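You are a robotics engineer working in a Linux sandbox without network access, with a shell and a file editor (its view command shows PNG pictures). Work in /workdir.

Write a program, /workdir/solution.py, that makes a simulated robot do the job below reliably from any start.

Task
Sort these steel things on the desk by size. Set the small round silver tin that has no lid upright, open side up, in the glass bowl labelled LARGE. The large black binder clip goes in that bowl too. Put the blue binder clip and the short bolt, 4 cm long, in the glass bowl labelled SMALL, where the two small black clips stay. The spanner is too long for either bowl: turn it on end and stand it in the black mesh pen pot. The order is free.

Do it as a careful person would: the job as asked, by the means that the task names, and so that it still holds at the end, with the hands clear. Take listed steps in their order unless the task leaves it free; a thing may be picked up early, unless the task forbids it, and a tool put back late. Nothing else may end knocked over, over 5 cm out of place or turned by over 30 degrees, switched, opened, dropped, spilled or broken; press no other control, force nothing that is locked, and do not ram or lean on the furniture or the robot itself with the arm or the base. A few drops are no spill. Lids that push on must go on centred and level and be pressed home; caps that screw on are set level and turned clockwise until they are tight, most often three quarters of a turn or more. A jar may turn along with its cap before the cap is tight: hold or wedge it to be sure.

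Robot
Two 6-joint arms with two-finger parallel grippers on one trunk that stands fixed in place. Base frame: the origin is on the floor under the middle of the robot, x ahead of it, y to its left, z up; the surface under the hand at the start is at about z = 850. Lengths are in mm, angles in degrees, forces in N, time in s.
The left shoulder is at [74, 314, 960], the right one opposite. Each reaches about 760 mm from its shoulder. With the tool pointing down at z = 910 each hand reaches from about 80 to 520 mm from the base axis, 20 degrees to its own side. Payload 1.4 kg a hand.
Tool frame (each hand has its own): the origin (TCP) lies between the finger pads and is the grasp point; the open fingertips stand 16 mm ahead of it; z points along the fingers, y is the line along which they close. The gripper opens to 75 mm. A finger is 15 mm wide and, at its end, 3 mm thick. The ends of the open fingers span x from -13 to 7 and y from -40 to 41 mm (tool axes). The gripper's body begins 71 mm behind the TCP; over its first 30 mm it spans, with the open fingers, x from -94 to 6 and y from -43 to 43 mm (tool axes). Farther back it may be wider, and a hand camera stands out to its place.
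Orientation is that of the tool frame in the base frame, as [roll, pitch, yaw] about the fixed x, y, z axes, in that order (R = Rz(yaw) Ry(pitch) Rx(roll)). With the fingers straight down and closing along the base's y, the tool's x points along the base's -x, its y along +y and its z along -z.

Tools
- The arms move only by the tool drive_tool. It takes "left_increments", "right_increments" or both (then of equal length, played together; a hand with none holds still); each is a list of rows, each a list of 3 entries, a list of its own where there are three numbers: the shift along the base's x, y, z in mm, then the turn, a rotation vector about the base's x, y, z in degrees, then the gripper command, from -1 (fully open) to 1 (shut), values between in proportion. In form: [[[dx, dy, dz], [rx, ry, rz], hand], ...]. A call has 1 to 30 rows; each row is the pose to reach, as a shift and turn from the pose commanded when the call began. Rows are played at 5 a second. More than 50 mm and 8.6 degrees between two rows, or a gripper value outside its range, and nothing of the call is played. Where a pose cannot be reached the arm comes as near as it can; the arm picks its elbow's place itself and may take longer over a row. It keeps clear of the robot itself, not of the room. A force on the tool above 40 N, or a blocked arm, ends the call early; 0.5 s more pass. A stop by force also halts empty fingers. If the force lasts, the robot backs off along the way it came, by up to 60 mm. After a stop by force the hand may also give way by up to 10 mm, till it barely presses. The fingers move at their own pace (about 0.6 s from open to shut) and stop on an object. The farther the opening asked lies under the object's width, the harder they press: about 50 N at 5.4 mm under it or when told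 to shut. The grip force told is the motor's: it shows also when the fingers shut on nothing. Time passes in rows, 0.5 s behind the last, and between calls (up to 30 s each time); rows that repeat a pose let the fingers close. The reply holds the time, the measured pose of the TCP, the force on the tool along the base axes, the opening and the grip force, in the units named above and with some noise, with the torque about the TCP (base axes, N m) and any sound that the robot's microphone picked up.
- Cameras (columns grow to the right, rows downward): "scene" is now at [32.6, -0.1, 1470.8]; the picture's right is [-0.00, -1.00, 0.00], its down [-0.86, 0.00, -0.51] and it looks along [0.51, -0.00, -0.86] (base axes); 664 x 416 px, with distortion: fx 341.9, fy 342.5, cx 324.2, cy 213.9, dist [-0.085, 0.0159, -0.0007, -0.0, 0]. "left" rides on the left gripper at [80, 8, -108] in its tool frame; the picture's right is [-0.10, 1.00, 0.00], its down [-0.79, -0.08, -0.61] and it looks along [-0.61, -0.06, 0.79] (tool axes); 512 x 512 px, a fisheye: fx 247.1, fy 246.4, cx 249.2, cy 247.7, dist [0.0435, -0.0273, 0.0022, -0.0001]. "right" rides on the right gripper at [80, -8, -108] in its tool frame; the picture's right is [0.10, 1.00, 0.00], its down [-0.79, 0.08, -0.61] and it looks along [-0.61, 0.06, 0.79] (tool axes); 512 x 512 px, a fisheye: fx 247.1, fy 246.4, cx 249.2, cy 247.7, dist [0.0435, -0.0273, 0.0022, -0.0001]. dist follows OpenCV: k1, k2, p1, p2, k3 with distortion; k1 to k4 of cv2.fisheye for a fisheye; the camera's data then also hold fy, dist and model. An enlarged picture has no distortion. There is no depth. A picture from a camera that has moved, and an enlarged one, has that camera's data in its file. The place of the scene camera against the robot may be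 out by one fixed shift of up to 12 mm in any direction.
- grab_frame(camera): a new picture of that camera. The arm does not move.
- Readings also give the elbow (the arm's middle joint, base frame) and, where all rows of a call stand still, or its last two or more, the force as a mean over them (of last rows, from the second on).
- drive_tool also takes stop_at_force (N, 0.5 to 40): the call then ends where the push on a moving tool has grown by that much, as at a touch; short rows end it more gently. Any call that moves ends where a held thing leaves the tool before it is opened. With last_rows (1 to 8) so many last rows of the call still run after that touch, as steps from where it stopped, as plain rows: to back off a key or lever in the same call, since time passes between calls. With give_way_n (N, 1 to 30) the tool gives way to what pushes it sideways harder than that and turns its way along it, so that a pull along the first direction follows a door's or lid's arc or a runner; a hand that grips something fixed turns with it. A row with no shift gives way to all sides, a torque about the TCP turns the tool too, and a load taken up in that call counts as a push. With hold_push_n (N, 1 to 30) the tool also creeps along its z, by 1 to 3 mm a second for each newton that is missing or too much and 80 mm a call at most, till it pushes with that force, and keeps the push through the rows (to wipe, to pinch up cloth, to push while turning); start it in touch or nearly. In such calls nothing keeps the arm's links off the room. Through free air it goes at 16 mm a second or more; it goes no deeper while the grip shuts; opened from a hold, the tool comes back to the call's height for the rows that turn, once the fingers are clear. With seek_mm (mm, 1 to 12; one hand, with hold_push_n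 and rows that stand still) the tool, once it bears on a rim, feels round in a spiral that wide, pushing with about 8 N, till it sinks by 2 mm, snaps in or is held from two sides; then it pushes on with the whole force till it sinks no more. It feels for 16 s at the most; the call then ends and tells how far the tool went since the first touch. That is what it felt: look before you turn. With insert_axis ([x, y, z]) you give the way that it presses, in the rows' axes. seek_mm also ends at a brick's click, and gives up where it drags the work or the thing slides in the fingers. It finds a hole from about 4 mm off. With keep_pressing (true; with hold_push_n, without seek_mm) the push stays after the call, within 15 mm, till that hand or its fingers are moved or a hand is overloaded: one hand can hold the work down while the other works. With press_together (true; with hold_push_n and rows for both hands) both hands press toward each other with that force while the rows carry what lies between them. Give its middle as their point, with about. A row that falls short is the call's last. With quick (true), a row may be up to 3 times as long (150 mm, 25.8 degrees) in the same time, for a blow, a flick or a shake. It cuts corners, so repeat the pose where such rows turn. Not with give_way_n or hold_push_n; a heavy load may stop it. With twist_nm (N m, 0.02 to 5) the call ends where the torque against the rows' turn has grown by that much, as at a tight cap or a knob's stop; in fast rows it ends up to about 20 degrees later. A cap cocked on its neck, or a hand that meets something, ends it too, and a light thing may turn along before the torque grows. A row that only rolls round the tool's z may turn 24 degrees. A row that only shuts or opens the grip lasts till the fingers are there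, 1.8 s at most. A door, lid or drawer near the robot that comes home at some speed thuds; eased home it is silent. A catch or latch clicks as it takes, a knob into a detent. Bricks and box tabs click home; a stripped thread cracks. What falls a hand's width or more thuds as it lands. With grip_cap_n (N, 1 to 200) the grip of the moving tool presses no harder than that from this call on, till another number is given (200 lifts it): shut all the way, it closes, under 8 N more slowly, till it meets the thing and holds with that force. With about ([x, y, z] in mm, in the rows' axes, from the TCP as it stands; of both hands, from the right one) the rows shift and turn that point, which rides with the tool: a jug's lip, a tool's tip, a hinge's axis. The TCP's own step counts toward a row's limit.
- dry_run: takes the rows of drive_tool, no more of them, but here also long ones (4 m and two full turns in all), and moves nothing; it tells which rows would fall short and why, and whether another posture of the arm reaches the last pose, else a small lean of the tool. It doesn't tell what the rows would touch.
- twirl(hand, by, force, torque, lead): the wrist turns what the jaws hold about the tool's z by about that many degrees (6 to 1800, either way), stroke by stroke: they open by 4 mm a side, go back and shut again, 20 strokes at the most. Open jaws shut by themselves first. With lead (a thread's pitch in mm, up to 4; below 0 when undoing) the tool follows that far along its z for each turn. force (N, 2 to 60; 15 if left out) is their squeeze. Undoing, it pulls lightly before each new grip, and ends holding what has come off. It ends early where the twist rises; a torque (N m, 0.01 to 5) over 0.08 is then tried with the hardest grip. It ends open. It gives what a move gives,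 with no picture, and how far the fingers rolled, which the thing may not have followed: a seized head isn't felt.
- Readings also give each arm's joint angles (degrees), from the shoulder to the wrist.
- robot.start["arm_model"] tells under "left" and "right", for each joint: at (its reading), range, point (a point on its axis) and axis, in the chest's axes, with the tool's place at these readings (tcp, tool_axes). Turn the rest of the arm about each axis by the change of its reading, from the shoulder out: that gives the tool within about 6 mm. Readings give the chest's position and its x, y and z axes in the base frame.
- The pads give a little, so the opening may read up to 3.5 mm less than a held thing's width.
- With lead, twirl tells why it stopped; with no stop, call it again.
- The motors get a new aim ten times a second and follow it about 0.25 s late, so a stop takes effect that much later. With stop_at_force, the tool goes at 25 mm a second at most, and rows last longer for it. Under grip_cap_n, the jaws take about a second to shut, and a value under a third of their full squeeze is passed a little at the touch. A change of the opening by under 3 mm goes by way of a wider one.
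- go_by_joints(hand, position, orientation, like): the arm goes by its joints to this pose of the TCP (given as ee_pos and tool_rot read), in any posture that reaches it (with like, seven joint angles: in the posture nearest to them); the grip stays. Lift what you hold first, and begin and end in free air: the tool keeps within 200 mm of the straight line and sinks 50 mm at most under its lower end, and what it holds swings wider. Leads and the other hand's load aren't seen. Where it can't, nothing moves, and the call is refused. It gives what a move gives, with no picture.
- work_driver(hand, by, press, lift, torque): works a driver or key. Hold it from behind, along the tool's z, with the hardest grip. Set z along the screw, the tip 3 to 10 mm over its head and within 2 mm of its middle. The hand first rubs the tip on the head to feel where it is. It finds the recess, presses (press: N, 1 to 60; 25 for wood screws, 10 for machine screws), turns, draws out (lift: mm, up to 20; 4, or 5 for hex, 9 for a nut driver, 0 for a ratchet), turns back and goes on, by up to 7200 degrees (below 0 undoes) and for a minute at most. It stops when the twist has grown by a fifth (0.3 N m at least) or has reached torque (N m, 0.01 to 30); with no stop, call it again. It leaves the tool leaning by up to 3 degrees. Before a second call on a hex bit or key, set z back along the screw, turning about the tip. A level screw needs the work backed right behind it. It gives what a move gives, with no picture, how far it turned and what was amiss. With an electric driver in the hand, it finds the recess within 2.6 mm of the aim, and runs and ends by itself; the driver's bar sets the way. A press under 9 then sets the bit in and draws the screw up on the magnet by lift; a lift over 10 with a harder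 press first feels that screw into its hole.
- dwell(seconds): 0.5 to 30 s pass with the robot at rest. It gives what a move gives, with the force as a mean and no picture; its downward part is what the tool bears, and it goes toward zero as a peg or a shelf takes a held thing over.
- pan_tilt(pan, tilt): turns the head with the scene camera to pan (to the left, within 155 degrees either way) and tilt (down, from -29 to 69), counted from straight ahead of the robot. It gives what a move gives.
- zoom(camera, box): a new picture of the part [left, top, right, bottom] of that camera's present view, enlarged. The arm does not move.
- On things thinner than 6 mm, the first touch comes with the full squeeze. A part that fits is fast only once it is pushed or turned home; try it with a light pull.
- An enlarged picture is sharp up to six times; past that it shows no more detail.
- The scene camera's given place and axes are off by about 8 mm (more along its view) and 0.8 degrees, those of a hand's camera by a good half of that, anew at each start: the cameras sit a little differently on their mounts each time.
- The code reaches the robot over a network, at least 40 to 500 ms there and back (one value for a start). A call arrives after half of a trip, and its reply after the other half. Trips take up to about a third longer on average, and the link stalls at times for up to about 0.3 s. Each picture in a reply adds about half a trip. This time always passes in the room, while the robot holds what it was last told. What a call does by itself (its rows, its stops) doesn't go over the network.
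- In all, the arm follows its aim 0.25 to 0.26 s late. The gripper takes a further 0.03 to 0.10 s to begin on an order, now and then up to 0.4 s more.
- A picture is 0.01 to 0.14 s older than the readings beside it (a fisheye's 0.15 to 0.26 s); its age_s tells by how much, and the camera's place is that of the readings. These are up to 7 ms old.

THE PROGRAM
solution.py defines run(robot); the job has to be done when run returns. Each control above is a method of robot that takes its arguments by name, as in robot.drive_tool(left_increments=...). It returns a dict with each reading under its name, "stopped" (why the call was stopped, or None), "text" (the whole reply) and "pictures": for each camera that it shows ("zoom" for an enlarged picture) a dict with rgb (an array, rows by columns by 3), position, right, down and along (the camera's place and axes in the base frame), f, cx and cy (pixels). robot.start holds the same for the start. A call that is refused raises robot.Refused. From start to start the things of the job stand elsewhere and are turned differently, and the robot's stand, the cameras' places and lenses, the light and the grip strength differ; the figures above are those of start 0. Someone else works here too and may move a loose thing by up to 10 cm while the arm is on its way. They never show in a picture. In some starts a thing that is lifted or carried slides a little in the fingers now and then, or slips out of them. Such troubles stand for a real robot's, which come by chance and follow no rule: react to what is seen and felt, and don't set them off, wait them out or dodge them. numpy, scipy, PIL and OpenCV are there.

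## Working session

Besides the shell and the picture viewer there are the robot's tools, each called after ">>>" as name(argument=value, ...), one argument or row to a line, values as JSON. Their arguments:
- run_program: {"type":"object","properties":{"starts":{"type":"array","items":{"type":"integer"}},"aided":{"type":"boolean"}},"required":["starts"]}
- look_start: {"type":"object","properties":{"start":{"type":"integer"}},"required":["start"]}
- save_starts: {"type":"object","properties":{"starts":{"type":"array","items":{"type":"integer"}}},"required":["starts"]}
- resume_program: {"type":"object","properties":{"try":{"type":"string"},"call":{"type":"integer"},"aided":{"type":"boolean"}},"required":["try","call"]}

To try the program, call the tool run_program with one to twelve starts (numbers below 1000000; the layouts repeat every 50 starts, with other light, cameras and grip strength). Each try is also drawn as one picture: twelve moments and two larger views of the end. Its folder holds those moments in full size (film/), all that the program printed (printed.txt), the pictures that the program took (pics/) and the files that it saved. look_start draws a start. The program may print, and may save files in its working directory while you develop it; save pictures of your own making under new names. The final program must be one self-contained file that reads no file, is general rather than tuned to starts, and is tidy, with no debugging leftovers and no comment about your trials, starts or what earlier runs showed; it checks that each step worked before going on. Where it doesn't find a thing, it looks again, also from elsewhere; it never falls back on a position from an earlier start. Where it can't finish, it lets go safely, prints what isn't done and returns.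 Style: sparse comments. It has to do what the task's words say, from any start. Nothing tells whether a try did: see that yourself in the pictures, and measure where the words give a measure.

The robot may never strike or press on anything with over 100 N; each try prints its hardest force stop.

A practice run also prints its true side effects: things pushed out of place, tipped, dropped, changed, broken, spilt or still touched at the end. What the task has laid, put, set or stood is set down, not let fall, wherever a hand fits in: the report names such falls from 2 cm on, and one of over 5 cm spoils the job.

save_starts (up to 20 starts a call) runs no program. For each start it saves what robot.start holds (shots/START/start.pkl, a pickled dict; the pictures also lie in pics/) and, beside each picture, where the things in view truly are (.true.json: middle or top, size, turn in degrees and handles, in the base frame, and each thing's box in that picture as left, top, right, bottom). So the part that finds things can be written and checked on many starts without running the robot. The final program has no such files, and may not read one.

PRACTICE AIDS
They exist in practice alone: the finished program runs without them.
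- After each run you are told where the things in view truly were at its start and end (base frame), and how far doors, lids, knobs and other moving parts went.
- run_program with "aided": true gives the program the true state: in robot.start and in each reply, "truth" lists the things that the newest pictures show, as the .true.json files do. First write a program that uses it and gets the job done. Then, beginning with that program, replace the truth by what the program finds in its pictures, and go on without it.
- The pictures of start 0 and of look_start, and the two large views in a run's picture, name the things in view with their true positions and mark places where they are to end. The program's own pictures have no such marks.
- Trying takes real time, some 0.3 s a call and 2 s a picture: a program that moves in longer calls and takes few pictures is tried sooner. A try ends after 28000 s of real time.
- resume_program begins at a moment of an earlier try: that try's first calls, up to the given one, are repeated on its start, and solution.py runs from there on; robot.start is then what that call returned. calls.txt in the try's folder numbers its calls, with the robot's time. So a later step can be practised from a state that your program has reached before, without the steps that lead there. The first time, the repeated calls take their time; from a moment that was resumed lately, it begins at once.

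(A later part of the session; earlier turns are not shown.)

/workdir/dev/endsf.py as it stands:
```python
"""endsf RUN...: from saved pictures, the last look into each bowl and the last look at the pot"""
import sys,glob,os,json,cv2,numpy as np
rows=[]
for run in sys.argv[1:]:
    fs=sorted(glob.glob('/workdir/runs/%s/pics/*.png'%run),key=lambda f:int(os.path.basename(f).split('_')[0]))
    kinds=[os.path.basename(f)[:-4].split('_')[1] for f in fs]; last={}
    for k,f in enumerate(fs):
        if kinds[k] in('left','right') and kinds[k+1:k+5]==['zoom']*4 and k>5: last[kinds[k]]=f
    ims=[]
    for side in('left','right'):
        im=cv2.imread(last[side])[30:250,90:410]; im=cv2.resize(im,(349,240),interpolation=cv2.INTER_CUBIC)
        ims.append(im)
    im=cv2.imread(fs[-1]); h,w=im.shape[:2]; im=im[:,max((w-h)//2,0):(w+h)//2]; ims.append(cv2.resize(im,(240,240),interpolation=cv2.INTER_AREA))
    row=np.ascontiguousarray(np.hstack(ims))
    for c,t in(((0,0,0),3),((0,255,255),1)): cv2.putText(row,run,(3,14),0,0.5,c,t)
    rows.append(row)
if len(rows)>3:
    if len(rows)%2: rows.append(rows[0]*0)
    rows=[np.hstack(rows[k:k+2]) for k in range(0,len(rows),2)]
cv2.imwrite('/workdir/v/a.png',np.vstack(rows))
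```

>>> run_program(
  starts=[38,39,40,41,42,43,44,45,46,47,48,49],
)

```text
start 38: the program ran to its end; ended at 597 s after 361 calls; force stops 0; side effects: small bolt was let fall 2 cm into its place; picture: runs/027_start38/film.png
truly, at the start (base frame, mm): silver disc tin middle [492.0, 296.0, 859.0], turned 152.0 degrees; LARGE bowl top [590.0, 175.0, 856.0], turned 27.0 degrees; large binder clip middle [421.0, 265.0, 857.0], turned 8.0 degrees; glass bowl middle [590.0, 175.0, 878.0], turned 27.0 degrees; blue binder clip middle [524.0, -273.0, 854.0], turned 108.0 degrees; glass bowl middle [587.0, -182.0, 878.0], turned 1.0 degrees; small bolt middle [501.0, -142.0, 856.0], turned -93.0 degrees; spanner middle [431.0, -22.0, 854.0], turned 71.0 degrees; pen pot middle [574.0, -8.0, 899.0], turned -131.0 degrees; blue binder clip jaw middle [524.0, -273.0, 856.0], turned to -0.0 degrees (shut 0.0, open 38.0); large binder clip lever middle [417.0, 293.0, 857.0], turned to -0.0 degrees (shut 0.0, open 160.0); large binder clip lever middle [417.0, 293.0, 852.0], turned to -0.0 degrees (shut 0.0, open 160.0); large binder clip jaw middle [420.0, 266.0, 860.0], turned to -0.0 degrees (shut 0.0, open 38.0); foam screen wiper middle [730.0, -520.0, 865.0]; kitchen scale tare button middle [714.0, 445.0, 869.0], slid to -0.0 (shut 0.0, open 2.0); pick-up magnet middle [690.0, 370.0, 872.0], turned -90.0 degrees
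truly, at the end (base frame, mm): silver disc tin middle [586.0, 163.0, 865.0], turned 22.0 degrees; LARGE bowl top [590.0, 175.0, 856.0], turned 27.0 degrees; glass bowl middle [590.0, 175.0, 878.0], turned 27.0 degrees; blue binder clip middle [607.0, -195.0, 865.0], turned 142.0 degrees; glass bowl middle [587.0, -182.0, 878.0], turned 1.0 degrees; small bolt middle [580.0, -184.0, 860.0], turned -120.0 degrees; spanner middle [553.0, -81.0, 927.0], turned -98.0 degrees; pen pot middle [555.0, -63.0, 899.0], turned -131.0 degrees
truly, parts that move: blue binder clip jaw turns from 0 (shut) to 38 (open) degrees: -0 at the start, -0 to -0 on the way, -0 at the end; large binder clip lever turns from 0 (shut) to 160 (open) degrees: -0 at the start, -0 to -0 on the way, -0 at the end; large binder clip lever turns from 0 (shut) to 160 (open) degrees: -0 at the start, -0 to -0 on the way, -0 at the end; large binder clip jaw turns from 0 (shut) to 38 (open) degrees: -0 at the start, -0 to -0 on the way, -0 at the end; kitchen scale tare button slides from 0 (shut) to 2 (open) mm: -0 at the start, -0 to -0 on the way, -0 at the end; blue binder clip lever turns from 0 (shut) to 160 (open) degrees: -0 at the start, -0 to -0 on the way, -0 at the end; blue binder clip lever turns from 0 (shut) to 160 (open) degrees: -0 at the start, -0 to -0 on the way, -0 at the end; small binder clip jaw turns from 0 (shut) to 38 (open) degrees: -0 at the start, -0 to -0 on the way, -0 at the end

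start 39: the program ran to its end; ended at 534 s after 373 calls; force stops 0; side effects: none; picture: runs/027_start39/film.png
truly, at the start (base frame, mm): silver disc tin middle [411.0, 265.0, 859.0], turned -2.0 degrees; LARGE bowl top [536.0, 178.0, 856.0], turned -148.0 degrees; large binder clip middle [404.0, 167.0, 857.0], turned -131.0 degrees; glass bowl middle [536.0, 178.0, 878.0], turned -148.0 degrees; glass bowl middle [542.0, -138.0, 878.0], turned -42.0 degrees; small bolt middle [366.0, -94.0, 856.0], turned -2.0 degrees; spanner middle [427.0, 8.0, 854.0], turned 96.0 degrees; pen pot middle [570.0, 26.0, 899.0], turned -100.0 degrees; large binder clip jaw middle [405.0, 167.0, 860.0], turned to -0.0 degrees (shut 0.0, open 38.0); large binder clip lever middle [426.0, 149.0, 857.0], turned to -0.0 degrees (shut 0.0, open 160.0); large binder clip lever middle [426.0, 149.0, 852.0], turned to -0.0 degrees (shut 0.0, open 160.0); small binder clip jaw middle [566.0, -133.0, 867.0], turned to -0.0 degrees (shut 0.0, open 38.0); pick-up magnet middle [640.0, 370.0, 872.0], turned -90.0 degrees; foam screen wiper middle [680.0, -520.0, 865.0]; usb stick middle [650.0, -600.0, 854.0], turned -65.0 degrees; kitchen scale middle [750.0, 500.0, 859.0], turned -90.0 degrees
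truly, at the end (base frame, mm): silver disc tin middle [542.0, 167.0, 865.0], turned 35.0 degrees; LARGE bowl top [536.0, 178.0, 856.0], turned -149.0 degrees; large binder clip middle [528.0, 195.0, 867.0], turned -142.0 degrees; glass bowl middle [536.0, 178.0, 878.0], turned -149.0 degrees; glass bowl middle [541.0, -136.0, 878.0], turned -40.0 degrees; small bolt middle [549.0, -152.0, 862.0], turned 29.0 degrees; spanner middle [532.0, 60.0, 926.0], turned 140.0 degrees; pen pot middle [519.0, 72.0, 899.0], turned -97.0 degrees; usb stick middle [650.0, -600.0, 854.0], turned -65.0 degrees; pick-up magnet middle [640.0, 370.0, 872.0], turned -90.0 degrees; kitchen scale tare button middle [664.0, 445.0, 869.0], slid to -0.0 (shut 0.0, open 2.0); foam screen wiper middle [680.0, -520.0, 865.0]; large binder clip jaw middle [527.0, 196.0, 871.0], turned to -0.0 degrees (shut 0.0, open 38.0); large binder clip lever middle [540.0, 179.0, 888.0], turned to -0.0 degrees (shut 0.0, open 160.0); large binder clip lever middle [542.0, 176.0, 884.0], turned to 0.0 degrees (shut 0.0, open 160.0); cell tester middle [669.0, 675.0, 862.0], turned -90.0 degrees
truly, parts that move: large binder clip jaw turns from 0 (shut) to 38 (open) degrees: -0 at the start, -0 to -0 on the way, -0 at the end; large binder clip lever turns from 0 (shut) to 160 (open) degrees: -0 at the start, -0 to -0 on the way, -0 at the end; large binder clip lever turns from 0 (shut) to 160 (open) degrees: -0 at the start, -0 to -0 on the way, -0 at the end; small binder clip jaw turns from 0 (shut) to 38 (open) degrees: -0 at the start, -0 to -0 on the way, -0 at the end; cell tester spring contact slides from 0 (shut) to 1 (open) mm: -0 at the start, -0 to -0 on the way, -0 at the end; large binder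 clip lever turns from 0 (shut) to 160 (open) degrees: -0 at the start, -0 to -0 on the way, -0 at the end; blue binder clip jaw turns from 0 (shut) to 38 (open) degrees: -0 at the start, -0 to -0 on the way, -0 at the end; kitchen scale tare button slides from 0 (shut) to 2 (open) mm: -0 at the start, -0 to -0 on the way, -0 at the end

start 40: the program ran to its end; ended at 703 s after 381 calls; force stops 0; side effects: none; picture: runs/027_start40/film.png
truly, at the start (base frame, mm): silver disc tin middle [399.0, 170.0, 859.0], turned -139.0 degrees; LARGE bowl top [594.0, 249.0, 856.0], turned 6.0 degrees; large binder clip middle [517.0, 114.0, 857.0], turned -153.0 degrees; glass bowl middle [594.0, 249.0, 878.0], turned 6.0 degrees; blue binder clip middle [406.0, -225.0, 854.0], turned -163.0 degrees; glass bowl middle [568.0, -268.0, 878.0], turned 105.0 degrees; small bolt middle [456.0, -276.0, 856.0], turned -114.0 degrees; spanner middle [424.0, -15.0, 854.0], turned -54.0 degrees; pen pot middle [565.0, -15.0, 899.0], turned -106.0 degrees; blue binder clip jaw middle [406.0, -225.0, 856.0], turned to -0.0 degrees (shut 0.0, open 38.0); large binder clip jaw middle [517.0, 113.0, 860.0], turned to -0.0 degrees (shut 0.0, open 38.0); large binder clip lever middle [530.0, 89.0, 857.0], turned to -0.0 degrees (shut 0.0, open 160.0); large binder clip lever middle [529.0, 89.0, 852.0], turned to -0.0 degrees (shut 0.0, open 160.0); pick-up magnet middle [640.0, 420.0, 872.0], turned -90.0 degrees; kitchen scale tare button middle [664.0, 495.0, 869.0], slid to -0.0 (shut 0.0, open 2.0); foam screen wiper middle [680.0, -470.0, 865.0]
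truly, at the end (base frame, mm): silver disc tin middle [603.0, 256.0, 865.0], turned -14.0 degrees; LARGE bowl top [594.0, 248.0, 856.0], turned 5.0 degrees; large binder clip middle [584.0, 233.0, 867.0], turned -40.0 degrees; glass bowl middle [594.0, 248.0, 878.0], turned 5.0 degrees; glass bowl middle [568.0, -269.0, 878.0], turned 104.0 degrees; small bolt middle [562.0, -288.0, 861.0], turned 163.0 degrees; spanner middle [580.0, 14.0, 940.0], turned -114.0 degrees; pen pot middle [565.0, -15.0, 899.0], turned -106.0 degrees; usb stick middle [650.0, -550.0, 854.0], turned -65.0 degrees; pick-up magnet middle [640.0, 420.0, 872.0], turned -90.0 degrees; kitchen scale tare button middle [664.0, 495.0, 869.0], slid to -0.0 (shut 0.0, open 2.0); blue binder clip lever middle [602.0, -279.0, 878.0], turned to -0.0 degrees (shut 0.0, open 160.0); blue binder clip jaw middle [593.0, -276.0, 864.0], turned to -0.0 degrees (shut 0.0, open 38.0); blue binder clip lever middle [604.0, -280.0, 877.0], turned to 0.0 degrees (shut 0.0, open 160.0); foam screen wiper middle [680.0, -470.0, 865.0]; large binder clip lever middle [597.0, 249.0, 888.0], turned to -0.0 degrees (shut 0.0, open 160.0)
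truly, parts that move: blue binder clip jaw turns from 0 (shut) to 38 (open) degrees: -0 at the start, -0 to -0 on the way, -0 at the end; large binder clip jaw turns from 0 (shut) to 38 (open) degrees: -0 at the start, -0 to -0 on the way, -0 at the end; large binder clip lever turns from 0 (shut) to 160 (open) degrees: -0 at the start, -0 to -0 on the way, -0 at the end; large binder clip lever turns from 0 (shut) to 160 (open) degrees: -0 at the start, -0 to -0 on the way, -0 at the end; kitchen scale tare button slides from 0 (shut) to 2 (open) mm: -0 at the start, -0 to -0 on the way, -0 at the end; blue binder clip lever turns from 0 (shut) to 160 (open) degrees: -0 at the start, -0 to -0 on the way, -0 at the end; blue binder clip lever turns from 0 (shut) to 160 (open) degrees: -0 at the start, -0 to -0 on the way, -0 at the end; small binder clip jaw turns from 0 (shut) to 38 (open) degrees: -0 at the start, -0 to -0 on the way, -0 at the end

start 41: the program ran to its end; ended at 526 s after 375 calls; force stops 0; side effects: none; picture: runs/027_start41/film.png
truly, at the start (base frame, mm): silver disc tin middle [523.0, 386.0, 859.0], turned -116.0 degrees; LARGE bowl top [577.0, 261.0, 856.0], turned -144.0 degrees; large binder clip middle [437.0, 277.0, 857.0], turned -125.0 degrees; glass bowl middle [577.0, 261.0, 878.0], turned -144.0 degrees; glass bowl middle [641.0, -219.0, 878.0], turned -66.0 degrees; small bolt middle [565.0, -94.0, 856.0], turned 20.0 degrees; spanner middle [481.0, 56.0, 854.0], turned -107.0 degrees; pen pot middle [614.0, 106.0, 899.0], turned 180.0 degrees; blue binder clip jaw middle [488.0, -236.0, 856.0], turned to -0.0 degrees (shut 0.0, open 38.0); large binder clip jaw middle [438.0, 277.0, 860.0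], turned to -0.0 degrees (shut 0.0, open 38.0); large binder clip lever middle [460.0, 261.0, 857.0], turned to -0.0 degrees (shut 0.0, open 160.0); pick-up magnet middle [690.0, 470.0, 872.0], turned -90.0 degrees
truly, at the end (base frame, mm): silver disc tin middle [581.0, 250.0, 865.0], turned 158.0 degrees; LARGE bowl top [577.0, 261.0, 856.0], turned -144.0 degrees; large binder clip middle [584.0, 279.0, 867.0], turned 169.0 degrees; glass bowl middle [577.0, 261.0, 878.0], turned -144.0 degrees; glass bowl middle [641.0, -221.0, 878.0], turned -66.0 degrees; spanner middle [627.0, 96.0, 926.0], turned 142.0 degrees; pen pot middle [614.0, 106.0, 899.0], turned 180.0 degrees; large binder clip jaw middle [585.0, 281.0, 871.0], turned to -0.0 degrees (shut 0.0, open 38.0); large binder clip lever middle [580.0, 260.0, 888.0], turned to -0.0 degrees (shut 0.0, open 160.0); large binder clip lever middle [580.0, 256.0, 884.0], turned to 0.0 degrees (shut 0.0, open 160.0)
truly, parts that move: blue binder clip jaw turns from 0 (shut) to 38 (open) degrees: -0 at the start, -0 to -0 on the way, -0 at the end; large binder clip jaw turns from 0 (shut) to 38 (open) degrees: -0 at the start, -0 to -0 on the way, -0 at the end; large binder clip lever turns from 0 (shut) to 160 (open) degrees: -0 at the start, -0 to -0 on the way, -0 at the end; blue binder clip lever turns from 0 (shut) to 160 (open) degrees: -0 at the start, -0 to -0 on the way, -0 at the end; blue binder clip lever turns from 0 (shut) to 160 (open) degrees: -0 at the start, -0 to -0 on the way, -0 at the end; large binder clip lever turns from 0 (shut) to 160 (open) degrees: -0 at the start, -0 to -0 on the way, -0 at the end; large binder clip lever turns from 0 (shut) to 160 (open) degrees: -0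 at the start, -0 to -0 on the way, -0 at the end; small binder clip jaw turns from 0 (shut) to 38 (open) degrees: -0 at the start, -0 to -0 on the way, -0 at the end

start 42: the program ran to its end; ended at 517 s after 367 calls; force stops 0; side effects: none; picture: runs/027_start42/film.png
truly, at the start (base frame, mm): silver disc tin middle [409.0, 348.0, 859.0], turned 151.0 degrees; LARGE bowl top [498.0, 160.0, 856.0], turned -174.0 degrees; large binder clip middle [365.0, 44.0, 857.0], turned -121.0 degrees; glass bowl middle [498.0, 160.0, 878.0], turned -174.0 degrees; blue binder clip middle [465.0, -311.0, 854.0], turned 0.0 degrees; glass bowl middle [515.0, -201.0, 878.0], turned -87.0 degrees; small bolt middle [351.0, -97.0, 856.0], turned 146.0 degrees; spanner middle [427.0, -4.0, 854.0], turned -88.0 degrees; pen pot middle [522.0, -65.0, 899.0], turned -68.0 degrees; blue binder clip lever middle [465.0, -294.0, 855.0], turned to -0.0 degrees (shut 0.0, open 160.0); blue binder clip jaw middle [465.0, -311.0, 856.0], turned to -0.0 degrees (shut 0.0, open 38.0); blue binder clip lever middle [465.0, -294.0, 852.0], turned to -0.0 degrees (shut 0.0, open 160.0); small binder clip middle [514.0, -206.0, 860.0], turned -106.0 degrees; small binder clip jaw middle [536.0, -214.0, 867.0], turned to -0.0 degrees (shut 0.0, open 38.0); foam screen wiper middle [630.0, -470.0, 865.0]; pick-up magnet middle [590.0, 420.0, 872.0], turned -90.0 degrees
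truly, at the end (base frame, mm): silver disc tin middle [504.0, 169.0, 865.0], turned -64.0 degrees; LARGE bowl top [498.0, 160.0, 856.0], turned -174.0 degrees; large binder clip middle [491.0, 142.0, 867.0], turned -19.0 degrees; glass bowl middle [498.0, 160.0, 878.0], turned -174.0 degrees; glass bowl middle [515.0, -201.0, 878.0], turned -88.0 degrees; small bolt middle [505.0, -202.0, 862.0], turned -116.0 degrees; spanner middle [530.0, 14.0, 938.0], turned -124.0 degrees; pen pot middle [513.0, -12.0, 899.0], turned -70.0 degrees; pick-up magnet middle [590.0, 420.0, 872.0], turned -90.0 degrees; kitchen scale tare button middle [614.0, 495.0, 869.0], slid to -0.0 (shut 0.0, open 2.0); usb stick middle [600.0, -550.0, 854.0], turned -65.0 degrees; foam screen wiper middle [630.0, -470.0, 865.0]; small binder clip jaw middle [536.0, -214.0, 867.0], turned to -0.0 degrees (shut 0.0, open 38.0); cell tester test button middle [640.0, 694.0, 876.0], slid to -0.0 (shut 0.0, open 5.0); cell tester middle [619.0, 725.0, 862.0], turned -90.0 degrees; large binder clip lever middle [499.0, 164.0, 884.0], turned to 0.0 degrees (shut 0.0, open 160.0)
truly, parts that move: blue binder clip lever turns from 0 (shut) to 160 (open) degrees: -0 at the start, -0 to -0 on the way, -0 at the end; blue binder clip jaw turns from 0 (shut) to 38 (open) degrees: -0 at the start, -0 to -0 on the way, -0 at the end; blue binder clip lever turns from 0 (shut) to 160 (open) degrees: -0 at the start, -0 to -0 on the way, -0 at the end; small binder clip jaw turns from 0 (shut) to 38 (open) degrees: -0 at the start, -0 to -0 on the way, -0 at the end; kitchen scale tare button slides from 0 (shut) to 2 (open) mm: -0 at the start, -0 to -0 on the way, -0 at the end; large binder clip lever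 turns from 0 (shut) to 160 (open) degrees: -0 at the start, -0 to -0 on the way, -0 at the end; large binder clip jaw turns from 0 (shut) to 38 (open) degrees: -0 at the start, -0 to -0 on the way, -0 at the end; large binder clip lever turns from 0 (shut) to 160 (open) degrees: -0 at the start, -0 to -0 on the way, -0 at the end

start 43: the program ran to its end; ended at 554 s after 371 calls; force stops 0; side effects: none; picture: runs/027_start43/film.png
truly, at the start (base frame, mm): silver disc tin middle [455.0, 327.0, 859.0], turned 30.0 degrees; LARGE bowl top [611.0, 163.0, 856.0], turned 96.0 degrees; large binder clip middle [541.0, 268.0, 857.0], turned 10.0 degrees; glass bowl middle [611.0, 163.0, 878.0], turned 96.0 degrees; glass bowl middle [567.0, -122.0, 878.0], turned 71.0 degrees; small bolt middle [461.0, -279.0, 856.0], turned -85.0 degrees; spanner middle [466.0, 63.0, 854.0], turned -51.0 degrees; pen pot middle [599.0, 34.0, 899.0], turned -164.0 degrees; blue binder clip jaw middle [452.0, -218.0, 856.0], turned to -0.0 degrees (shut 0.0, open 38.0); small binder clip jaw middle [570.0, -118.0, 862.0], turned to -0.0 degrees (shut 0.0, open 38.0); large binder clip lever middle [536.0, 296.0, 857.0], turned to -0.0 degrees (shut 0.0, open 160.0); large binder clip lever middle [536.0, 296.0, 852.0], turned to -0.0 degrees (shut 0.0, open 160.0); foam screen wiper middle [730.0, -470.0, 865.0]; large binder clip jaw middle [541.0, 269.0, 860.0], turned to -0.0 degrees (shut 0.0, open 38.0); usb stick middle [700.0, -550.0, 854.0], turned -65.0 degrees; pick-up magnet middle [690.0, 420.0, 872.0], turned -90.0 degrees
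truly, at the end (base frame, mm): silver disc tin middle [624.0, 162.0, 865.0], turned -39.0 degrees; LARGE bowl top [612.0, 163.0, 856.0], turned 96.0 degrees; large binder clip middle [593.0, 163.0, 865.0], turned -90.0 degrees; glass bowl middle [612.0, 163.0, 878.0], turned 96.0 degrees; blue binder clip middle [589.0, -119.0, 861.0], turned 123.0 degrees; glass bowl middle [567.0, -123.0, 878.0], turned 70.0 degrees; small bolt middle [563.0, -144.0, 862.0], turned -15.0 degrees; spanner middle [586.0, 56.0, 939.0], turned -48.0 degrees; pen pot middle [599.0, 34.0, 899.0], turned -164.0 degrees; usb stick middle [700.0, -550.0, 854.0], turned -65.0 degrees; pick-up magnet middle [690.0, 420.0, 872.0], turned -90.0 degrees
truly, parts that move: blue binder clip jaw turns from 0 (shut) to 38 (open) degrees: -0 at the start, -0 to -0 on the way, -0 at the end; small binder clip jaw turns from 0 (shut) to 38 (open) degrees: -0 at the start, -0 to -0 on the way, -0 at the end; large binder clip lever turns from 0 (shut) to 160 (open) degrees: -0 at the start, -0 to -0 on the way, -0 at the end; large binder clip lever turns from 0 (shut) to 160 (open) degrees: -0 at the start, -0 to -0 on the way, -0 at the end; large binder clip jaw turns from 0 (shut) to 38 (open) degrees: -0 at the start, -0 to -0 on the way, -0 at the end; blue binder clip lever turns from 0 (shut) to 160 (open) degrees: -0 at the start, -0 to -0 on the way, -0 at the end; blue binder clip lever turns from 0 (shut) to 160 (open) degrees: -0 at the start, -0 to -0 on the way, -0 at the end; small binder clip jaw turns from 0 (shut) to 38 (open) degrees: -0 at the start, -0 to -0 on the way, -0 at the end

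start 44: the program ran to its end; ended at 974 s after 534 calls; force stops 0; side effects: none; picture: runs/027_start44/film.png
truly, at the start (base frame, mm): silver disc tin middle [527.0, 230.0, 859.0], turned 153.0 degrees; LARGE bowl top [595.0, -1.0, 856.0], turned 42.0 degrees; large binder clip middle [431.0, 109.0, 857.0], turned 158.0 degrees; glass bowl middle [595.0, -1.0, 878.0], turned 42.0 degrees; blue binder clip middle [482.0, -319.0, 854.0], turned -143.0 degrees; glass bowl middle [573.0, -265.0, 878.0], turned 165.0 degrees; small bolt middle [415.0, -226.0, 856.0], turned 88.0 degrees; spanner middle [467.0, -60.0, 854.0], turned 108.0 degrees; pen pot middle [610.0, -130.0, 899.0], turned -90.0 degrees; blue binder clip jaw middle [482.0, -319.0, 856.0], turned to -0.0 degrees (shut 0.0, open 38.0); blue binder clip lever middle [492.0, -332.0, 855.0], turned to -0.0 degrees (shut 0.0, open 160.0); blue binder clip lever middle [492.0, -332.0, 852.0], turned to -0.0 degrees (shut 0.0, open 160.0); large binder clip jaw middle [431.0, 108.0, 860.0], turned to -0.0 degrees (shut 0.0, open 38.0); large binder clip lever middle [421.0, 82.0, 857.0], turned to -0.0 degrees (shut 0.0, open 160.0); large binder clip lever middle [421.0, 83.0, 852.0], turned to -0.0 degrees (shut 0.0, open 160.0); pick-up magnet middle [690.0, 270.0, 872.0], turned -90.0 degrees
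truly, at the end (base frame, mm): silver disc tin middle [606.0, -7.0, 865.0], turned -156.0 degrees; LARGE bowl top [602.0, -4.0, 856.0], turned 46.0 degrees; large binder clip middle [627.0, -12.0, 879.0], turned 70.0 degrees; glass bowl middle [602.0, -4.0, 878.0], turned 46.0 degrees; blue binder clip middle [588.0, -264.0, 862.0], turned -95.0 degrees; glass bowl middle [575.0, -264.0, 878.0], turned 165.0 degrees; small bolt middle [575.0, -244.0, 861.0], turned 178.0 degrees; spanner middle [545.0, -83.0, 927.0], turned 110.0 degrees; pen pot middle [547.0, -102.0, 899.0], turned -104.0 degrees; small binder clip lever middle [564.0, -265.0, 867.0], turned to -0.0 degrees (shut 0.0, open 160.0); small binder clip lever middle [564.0, -265.0, 864.0], turned to -0.0 degrees (shut 0.0, open 160.0); small binder clip jaw middle [569.0, -261.0, 862.0], turned to -0.0 degrees (shut 0.0, open 38.0); small binder clip middle [570.0, -261.0, 860.0], turned 147.0 degrees; blue binder clip jaw middle [587.0, -264.0, 864.0], turned to -0.0 degrees (shut 0.0, open 38.0); blue binder clip lever middle [603.0, -266.0, 869.0], turned to -0.0 degrees (shut 0.0, open 160.0); blue binder clip lever middle [604.0, -266.0, 866.0], turned to -0.0 degrees (shut 0.0, open 160.0)
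truly, parts that move: blue binder clip jaw turns from 0 (shut) to 38 (open) degrees: -0 at the start, -0 to -0 on the way, -0 at the end; blue binder clip lever turns from 0 (shut) to 160 (open) degrees: -0 at the start, -0 to -0 on the way, -0 at the end; blue binder clip lever turns from 0 (shut) to 160 (open) degrees: -0 at the start, -0 to -0 on the way, -0 at the end; large binder clip jaw turns from 0 (shut) to 38 (open) degrees: -0 at the start, -0 to -0 on the way, -0 at the end; large binder clip lever turns from 0 (shut) to 160 (open) degrees: -0 at the start, -0 to -0 on the way, -0 at the end; large binder clip lever turns from 0 (shut) to 160 (open) degrees: -0 at the start, -0 to -0 on the way, -0 at the end; small binder clip jaw turns from 0 (shut) to 38 (open) degrees: -0 at the start, -0 to -0 on the way, -0 at the end; small binder clip lever turns from 0 (shut) to 160 (open) degrees: -0 at the start, -0 to -0 on the way, -0 at the end
Looking again: the spanner met something on its way down.
Looking again: the spanner met something on its way down.
Looking again: the spanner needs another grip.
Looking again: the right arm stopped: stopped in row 13 (right hand): the held thing left the tool; the commanded pose is now the measured one.

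start 45: the program ran to its end; ended at 576 s after 374 calls; force stops 0; side effects: none; picture: runs/027_start45/film.png
truly, at the start (base frame, mm): silver disc tin middle [562.0, 315.0, 859.0], turned -20.0 degrees; LARGE bowl top [600.0, 220.0, 856.0], turned -90.0 degrees; large binder clip middle [518.0, 183.0, 857.0], turned 58.0 degrees; glass bowl middle [600.0, 220.0, 878.0], turned -90.0 degrees; blue binder clip middle [442.0, -300.0, 854.0], turned -123.0 degrees; glass bowl middle [561.0, -76.0, 878.0], turned 97.0 degrees; small bolt middle [421.0, -48.0, 856.0], turned -67.0 degrees; spanner middle [421.0, 81.0, 854.0], turned 99.0 degrees; pen pot middle [602.0, 62.0, 899.0], turned 177.0 degrees; blue binder clip jaw middle [442.0, -300.0, 856.0], turned to -0.0 degrees (shut 0.0, open 38.0); blue binder clip lever middle [456.0, -309.0, 855.0], turned to -0.0 degrees (shut 0.0, open 160.0); blue binder clip lever middle [456.0, -309.0, 852.0], turned to -0.0 degrees (shut 0.0, open 160.0); small binder clip jaw middle [561.0, -71.0, 862.0], turned to -0.0 degrees (shut 0.0, open 38.0); foam screen wiper middle [730.0, -420.0, 865.0]; pick-up magnet middle [690.0, 470.0, 872.0], turned -90.0 degrees; large binder clip lever middle [494.0, 199.0, 857.0], turned to -0.0 degrees (shut 0.0, open 160.0)
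truly, at the end (base frame, mm): silver disc tin middle [609.0, 212.0, 865.0], turned 21.0 degrees; LARGE bowl top [601.0, 220.0, 856.0], turned -90.0 degrees; large binder clip middle [618.0, 237.0, 877.0], turned 148.0 degrees; glass bowl middle [601.0, 220.0, 878.0], turned -90.0 degrees; glass bowl middle [563.0, -77.0, 878.0], turned 97.0 degrees; small bolt middle [569.0, -87.0, 862.0], turned 20.0 degrees; spanner middle [652.0, -5.0, 938.0], turned 81.0 degrees; pen pot middle [651.0, 26.0, 899.0], turned 176.0 degrees; pick-up magnet middle [690.0, 470.0, 872.0], turned -90.0 degrees
truly, parts that move: blue binder clip jaw turns from 0 (shut) to 38 (open) degrees: -0 at the start, -0 to -0 on the way, -0 at the end; blue binder clip lever turns from 0 (shut) to 160 (open) degrees: -0 at the start, -0 to -0 on the way, -0 at the end; blue binder clip lever turns from 0 (shut) to 160 (open) degrees: -0 at the start, -0 to -0 on the way, -0 at the end; small binder clip jaw turns from 0 (shut) to 38 (open) degrees: -0 at the start, -0 to -0 on the way, -0 at the end; large binder clip lever turns from 0 (shut) to 160 (open) degrees: -0 at the start, -0 to -0 on the way, -0 at the end; large binder clip lever turns from 0 (shut) to 160 (open) degrees: -0 at the start, -0 to -0 on the way, -0 at the end; large binder clip lever turns from 0 (shut) to 160 (open) degrees: -0 at the start, -0 to -0 on the way, -0 at the end; large binder clip jaw turns from 0 (shut) to 38 (open) degrees: -0 at the start, -0 to -0 on the way, -0 at the end

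start 46: the program ran to its end; ended at 562 s after 371 calls; force stops 0; side effects: none; picture: runs/027_start46/film.png
truly, at the start (base frame, mm): silver disc tin middle [591.0, 331.0, 859.0], turned -71.0 degrees; LARGE bowl top [501.0, 194.0, 856.0], turned -120.0 degrees; large binder clip middle [603.0, 208.0, 857.0], turned -54.0 degrees; glass bowl middle [501.0, 194.0, 878.0], turned -120.0 degrees; blue binder clip middle [421.0, -285.0, 854.0], turned 95.0 degrees; glass bowl middle [629.0, -310.0, 878.0], turned 63.0 degrees; small bolt middle [452.0, -175.0, 856.0], turned -32.0 degrees; spanner middle [445.0, -29.0, 854.0], turned 101.0 degrees; pen pot middle [590.0, -13.0, 899.0], turned 13.0 degrees; blue binder clip lever middle [404.0, -287.0, 854.0], turned to -0.0 degrees (shut 0.0, open 160.0); blue binder clip lever middle [404.0, -287.0, 851.0], turned to -0.0 degrees (shut 0.0, open 160.0); blue binder clip jaw middle [421.0, -285.0, 856.0], turned to -0.0 degrees (shut 0.0, open 38.0); large binder clip jaw middle [604.0, 208.0, 860.0], turned to -0.0 degrees (shut 0.0, open 38.0); large binder clip lever middle [626.0, 225.0, 857.0], turned to -0.0 degrees (shut 0.0, open 160.0); pick-up magnet middle [690.0, 370.0, 872.0], turned -90.0 degrees; kitchen scale tare button middle [714.0, 445.0, 869.0], slid to -0.0 (shut 0.0, open 2.0)
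truly, at the end (base frame, mm): silver disc tin middle [513.0, 200.0, 865.0], turned -43.0 degrees; LARGE bowl top [503.0, 195.0, 856.0], turned -119.0 degrees; large binder clip middle [486.0, 186.0, 867.0], turned -51.0 degrees; glass bowl middle [503.0, 195.0, 878.0], turned -119.0 degrees; blue binder clip middle [654.0, -312.0, 862.0], turned 101.0 degrees; glass bowl middle [629.0, -310.0, 878.0], turned 63.0 degrees; small bolt middle [626.0, -323.0, 862.0], turned -43.0 degrees; spanner middle [597.0, 4.0, 927.0], turned 69.0 degrees; pen pot middle [590.0, -12.0, 899.0], turned 13.0 degrees; large binder clip lever middle [501.0, 199.0, 888.0], turned to -0.0 degrees (shut 0.0, open 160.0); large binder clip lever middle [504.0, 201.0, 884.0], turned to 0.0 degrees (shut 0.0, open 160.0); large binder clip jaw middle [484.0, 185.0, 871.0], turned to -0.0 degrees (shut 0.0, open 38.0)
truly, parts that move: blue binder clip lever turns from 0 (shut) to 160 (open) degrees: -0 at the start, -0 to -0 on the way, -0 at the end; blue binder clip lever turns from 0 (shut) to 160 (open) degrees: -0 at the start, -0 to -0 on the way, -0 at the end; blue binder clip jaw turns from 0 (shut) to 38 (open) degrees: -0 at the start, -0 to -0 on the way, -0 at the end; large binder clip jaw turns from 0 (shut) to 38 (open) degrees: -0 at the start, -0 to -0 on the way, -0 at the end; large binder clip lever turns from 0 (shut) to 160 (open) degrees: -0 at the start, -0 to -0 on the way, -0 at the end; kitchen scale tare button slides from 0 (shut) to 2 (open) mm: -0 at the start, -0 to -0 on the way, -0 at the end; small binder clip lever turns from 0 (shut) to 160 (open) degrees: -0 at the start, -0 to -0 on the way, -0 at the end; small binder clip jaw turns from 0 (shut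) to 38 (open) degrees: -0 at the start, -0 to -0 on the way, -0 at the end

start 47: the program ran to its end; ended at 587 s after 410 calls; force stops 0; side effects: none; picture: runs/027_start47/film.png
truly, at the start (base frame, mm): silver disc tin middle [627.0, 274.0, 859.0], turned -63.0 degrees; LARGE bowl top [629.0, 122.0, 856.0], turned -152.0 degrees; large binder clip middle [495.0, 279.0, 857.0], turned 71.0 degrees; glass bowl middle [629.0, 122.0, 878.0], turned -152.0 degrees; blue binder clip middle [613.0, -321.0, 854.0], turned 136.0 degrees; glass bowl middle [615.0, -211.0, 878.0], turned -179.0 degrees; small bolt middle [486.0, -234.0, 856.0], turned 9.0 degrees; spanner middle [497.0, 37.0, 854.0], turned -92.0 degrees; pen pot middle [609.0, -23.0, 899.0], turned 20.0 degrees; large binder clip lever middle [468.0, 289.0, 857.0], turned to -0.0 degrees (shut 0.0, open 160.0); large binder clip lever middle [468.0, 289.0, 852.0], turned to -0.0 degrees (shut 0.0, open 160.0); large binder clip jaw middle [494.0, 280.0, 860.0], turned to -0.0 degrees (shut 0.0, open 38.0); blue binder clip jaw middle [613.0, -321.0, 856.0], turned to -0.0 degrees (shut 0.0, open 38.0); pick-up magnet middle [740.0, 420.0, 872.0], turned -90.0 degrees; foam screen wiper middle [780.0, -470.0, 865.0]; kitchen scale tare button middle [764.0, 495.0, 869.0], slid to -0.0 (shut 0.0, open 2.0)
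truly, at the end (base frame, mm): silver disc tin middle [687.0, 203.0, 859.0], turned -58.0 degrees; LARGE bowl top [629.0, 122.0, 856.0], turned -151.0 degrees; large binder clip middle [641.0, 122.0, 862.0], turned 83.0 degrees; glass bowl middle [629.0, 122.0, 878.0], turned -151.0 degrees; glass bowl middle [615.0, -211.0, 878.0], turned -179.0 degrees; small bolt middle [619.0, -191.0, 861.0], turned -11.0 degrees; spanner middle [605.0, -53.0, 938.0], turned 63.0 degrees; pen pot middle [609.0, -23.0, 899.0], turned 20.0 degrees
truly, parts that move: large binder clip lever turns from 0 (shut) to 160 (open) degrees: -0 at the start, -0 to -0 on the way, -0 at the end; large binder clip lever turns from 0 (shut) to 160 (open) degrees: -0 at the start, -0 to -0 on the way, -0 at the end; large binder clip jaw turns from 0 (shut) to 38 (open) degrees: -0 at the start, -0 to -0 on the way, -0 at the end; blue binder clip jaw turns from 0 (shut) to 38 (open) degrees: -0 at the start, -0 to -0 on the way, -0 at the end; kitchen scale tare button slides from 0 (shut) to 2 (open) mm: -0 at the start, -0 to -0 on the way, -0 at the end; blue binder clip lever turns from 0 (shut) to 160 (open) degrees: -0 at the start, -0 to -0 on the way, -0 at the end; blue binder clip lever turns from 0 (shut) to 160 (open) degrees: -0 at the start, -0 to -0 on the way, -0 at the end; large binder clip lever turns from 0 (shut) to 160 (open) degrees: -0 at the start, -0 to -0 on the way, -0 at the end
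Looking again: the grip on the tin failed.
Looking again: no way to move the tin was found.
Looking again: no way to move the tin was found.
Looking again: no way to move the tin was found.
Looking again: no way to move the tin was found.
Looking again: no way to move the tin was found.
Looking again: no way to move the tin was found.
Looking again: no way to move the tin was found.
Not done: the tin has not been seen in its place.

start 48: the program ran to its end; ended at 737 s after 418 calls; force stops 0; side effects: none; picture: runs/027_start48/film.png
truly, at the start (base frame, mm): silver disc tin middle [437.0, 266.0, 859.0], turned 85.0 degrees; LARGE bowl top [586.0, 296.0, 856.0], turned 44.0 degrees; large binder clip middle [421.0, 187.0, 856.0], turned 63.0 degrees; glass bowl middle [586.0, 296.0, 878.0], turned 44.0 degrees; blue binder clip middle [410.0, -227.0, 854.0], turned 160.0 degrees; glass bowl middle [581.0, -136.0, 878.0], turned -58.0 degrees; small bolt middle [439.0, -135.0, 856.0], turned 142.0 degrees; spanner middle [463.0, 45.0, 854.0], turned -71.0 degrees; pen pot middle [621.0, 51.0, 899.0], turned -90.0 degrees; blue binder clip lever middle [404.0, -243.0, 855.0], turned to -0.0 degrees (shut 0.0, open 160.0); blue binder clip lever middle [404.0, -243.0, 852.0], turned to -0.0 degrees (shut 0.0, open 160.0); blue binder clip jaw middle [410.0, -228.0, 856.0], turned to -0.0 degrees (shut 0.0, open 38.0); small binder clip jaw middle [605.0, -137.0, 867.0], turned to -0.0 degrees (shut 0.0, open 38.0); foam screen wiper middle [730.0, -470.0, 865.0]; large binder clip lever middle [395.0, 200.0, 855.0], turned to -0.0 degrees (shut 0.0, open 160.0); large binder clip lever middle [396.0, 199.0, 850.0], turned to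 -0.0 degrees (shut 0.0, open 160.0)
truly, at the end (base frame, mm): silver disc tin middle [590.0, 284.0, 865.0], turned -16.0 degrees; glass bowl middle [586.0, 296.0, 878.0], turned 44.0 degrees; glass bowl middle [581.0, -136.0, 878.0], turned -58.0 degrees; small bolt middle [573.0, -128.0, 861.0], turned 64.0 degrees; spanner middle [595.0, 61.0, 939.0], turned -33.0 degrees; pen pot middle [621.0, 51.0, 899.0], turned -90.0 degrees; large binder clip jaw middle [589.0, 316.0, 871.0], turned to -0.0 degrees (shut 0.0, open 38.0)
truly, parts that move: blue binder clip lever turns from 0 (shut) to 160 (open) degrees: -0 at the start, -0 to -0 on the way, -0 at the end; blue binder clip lever turns from 0 (shut) to 160 (open) degrees: -0 at the start, -0 to -0 on the way, -0 at the end; blue binder clip jaw turns from 0 (shut) to 38 (open) degrees: -0 at the start, -0 to -0 on the way, -0 at the end; small binder clip jaw turns from 0 (shut) to 38 (open) degrees: -0 at the start, -0 to -0 on the way, -0 at the end; large binder clip lever turns from 0 (shut) to 160 (open) degrees: -0 at the start, -0 to -0 on the way, -0 at the end; large binder clip lever turns from 0 (shut) to 160 (open) degrees: -0 at the start, -0 to -0 on the way, -0 at the end; large binder clip lever turns from 0 (shut) to 160 (open) degrees: -0 at the start, -0 to -0 on the way, 0 at the end; large binder clip jaw turns from 0 (shut) to 38 (open) degrees: -0 at the start, -0 to -0 on the way, -0 at the end
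Looking again: the rim of a pot is not where it was.

start 49: the program ran to its end; ended at 527 s after 372 calls; force stops 0; side effects: none; picture: runs/027_start49/film.png
truly, at the start (base frame, mm): silver disc tin middle [507.0, 362.0, 859.0], turned 113.0 degrees; LARGE bowl top [567.0, 242.0, 856.0], turned 179.0 degrees; large binder clip middle [445.0, 134.0, 857.0], turned 13.0 degrees; glass bowl middle [567.0, 242.0, 878.0], turned 179.0 degrees; blue binder clip middle [377.0, -255.0, 854.0], turned -77.0 degrees; glass bowl middle [552.0, -158.0, 878.0], turned 107.0 degrees; small bolt middle [447.0, -168.0, 856.0], turned -74.0 degrees; spanner middle [380.0, 20.0, 854.0], turned 88.0 degrees; pen pot middle [505.0, 1.0, 899.0], turned -173.0 degrees; blue binder clip lever middle [393.0, -251.0, 855.0], turned to -0.0 degrees (shut 0.0, open 160.0); blue binder clip jaw middle [377.0, -255.0, 856.0], turned to -0.0 degrees (shut 0.0, open 38.0); blue binder clip lever middle [393.0, -251.0, 852.0], turned to -0.0 degrees (shut 0.0, open 160.0); small binder clip jaw middle [552.0, -153.0, 862.0], turned to -0.0 degrees (shut 0.0, open 38.0); foam screen wiper middle [680.0, -420.0, 865.0]; usb stick middle [650.0, -500.0, 854.0], turned -65.0 degrees; pick-up magnet middle [640.0, 470.0, 872.0], turned -90.0 degrees
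truly, at the end (base frame, mm): silver disc tin middle [578.0, 248.0, 865.0], turned -137.0 degrees; LARGE bowl top [567.0, 242.0, 856.0], turned 179.0 degrees; glass bowl middle [567.0, 242.0, 878.0], turned 179.0 degrees; blue binder clip middle [564.0, -161.0, 862.0], turned -92.0 degrees; glass bowl middle [552.0, -163.0, 878.0], turned 111.0 degrees; small bolt middle [547.0, -177.0, 861.0], turned 164.0 degrees; spanner middle [476.0, -61.0, 927.0], turned 34.0 degrees; pen pot middle [489.0, -49.0, 899.0], turned -172.0 degrees; pick-up magnet middle [640.0, 470.0, 872.0], turned -90.0 degrees; usb stick middle [650.0, -500.0, 854.0], turned -65.0 degrees; kitchen scale tare button middle [664.0, 545.0, 869.0], slid to -0.0 (shut 0.0, open 2.0); large binder clip lever middle [570.0, 241.0, 888.0], turned to -0.0 degrees (shut 0.0, open 160.0); large binder clip lever middle [572.0, 243.0, 884.0], turned to 0.0 degrees (shut 0.0, open 160.0); large binder clip jaw middle [559.0, 222.0, 871.0], turned to -0.0 degrees (shut 0.0, open 38.0); foam screen wiper middle [680.0, -420.0, 865.0]
truly, parts that move: blue binder clip lever turns from 0 (shut) to 160 (open) degrees: -0 at the start, -0 to -0 on the way, -0 at the end; blue binder clip jaw turns from 0 (shut) to 38 (open) degrees: -0 at the start, -0 to -0 on the way, -0 at the end; blue binder clip lever turns from 0 (shut) to 160 (open) degrees: -0 at the start, -0 to -0 on the way, -0 at the end; small binder clip jaw turns from 0 (shut) to 38 (open) degrees: -0 at the start, -0 to -0 on the way, -0 at the end; kitchen scale tare button slides from 0 (shut) to 2 (open) mm: -0 at the start, -0 to -0 on the way, -0 at the end; large binder clip lever turns from 0 (shut) to 160 (open) degrees: -0 at the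 start, -0 to -0 on the way, -0 at the end; large binder clip jaw turns from 0 (shut) to 38 (open) degrees: -0 at the start, -0 to -0 on the way, -0 at the end; large binder clip lever turns from 0 (shut) to 160 (open) degrees: -0 at the start, -0 to -0 on the way, -0 at the end
```

```bash
cd /workdir; sed -i 's/if kinds\[k\] in(.left.,.right.) and kinds\[k+1:k+5\]==\[.zoom.\]\*4 and k>5: last\[kinds\[k\]\]=f/if kinds[k] in("left","right") and kinds[k+1:k+5]==["zoom"]*4 and k>5 and json.load(open(f[:-3]+"json"))["position"][2]>1015 and int(os.path.basename(fs[k+1]).split("_")[0])-int(os.path.basename(f).split("_")[0])<10: last[kinds[k]]=f/' dev/endsf.py; python3 dev/endsf.py 027_start{38,39,40,41,42,43}; cp v/a.png v/b.png; python3 dev/endsf.py 027_start{44,45,46,47,48,49}; for s in 47 44; do ls runs/027_start$s/pics/*.png | xargs -n1 basename | grep -v zoom | tr '\n' ' ' | sed 's/.png//g'; echo; done
```

```text
000_left 000_right 000_scene 008_scene 020_left 024_left 030_left 034_left 038_left 041_left 047_right 051_right 057_right 062_right 066_right 069_right 085_left 089_left 096_left 101_left 108_left 113_left 207_left 211_left 231_left 235_left 252_left 267_right 272_right 288_right 292_right 320_right 335_right 339_right 358_right 363_right 389_right 403_left 408_left 424_left 428_left 
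000_left 000_right 000_scene 009_scene 021_left 025_left 029_left 033_left 037_left 043_left 050_right 054_right 060_right 065_right 069_right 073_right 089_left 094_left 115_left 119_left 141_left 157_left 161_left 184_left 188_left 215_left 231_right 235_right 252_right 256_right 280_right 293_right 297_right 317_right 322_right 347_right 362_right 366_right 386_right 390_right 415_right 419_right 442_right 446_right 482_right 486_right 523_right 527_right 556_right 560_right 
```

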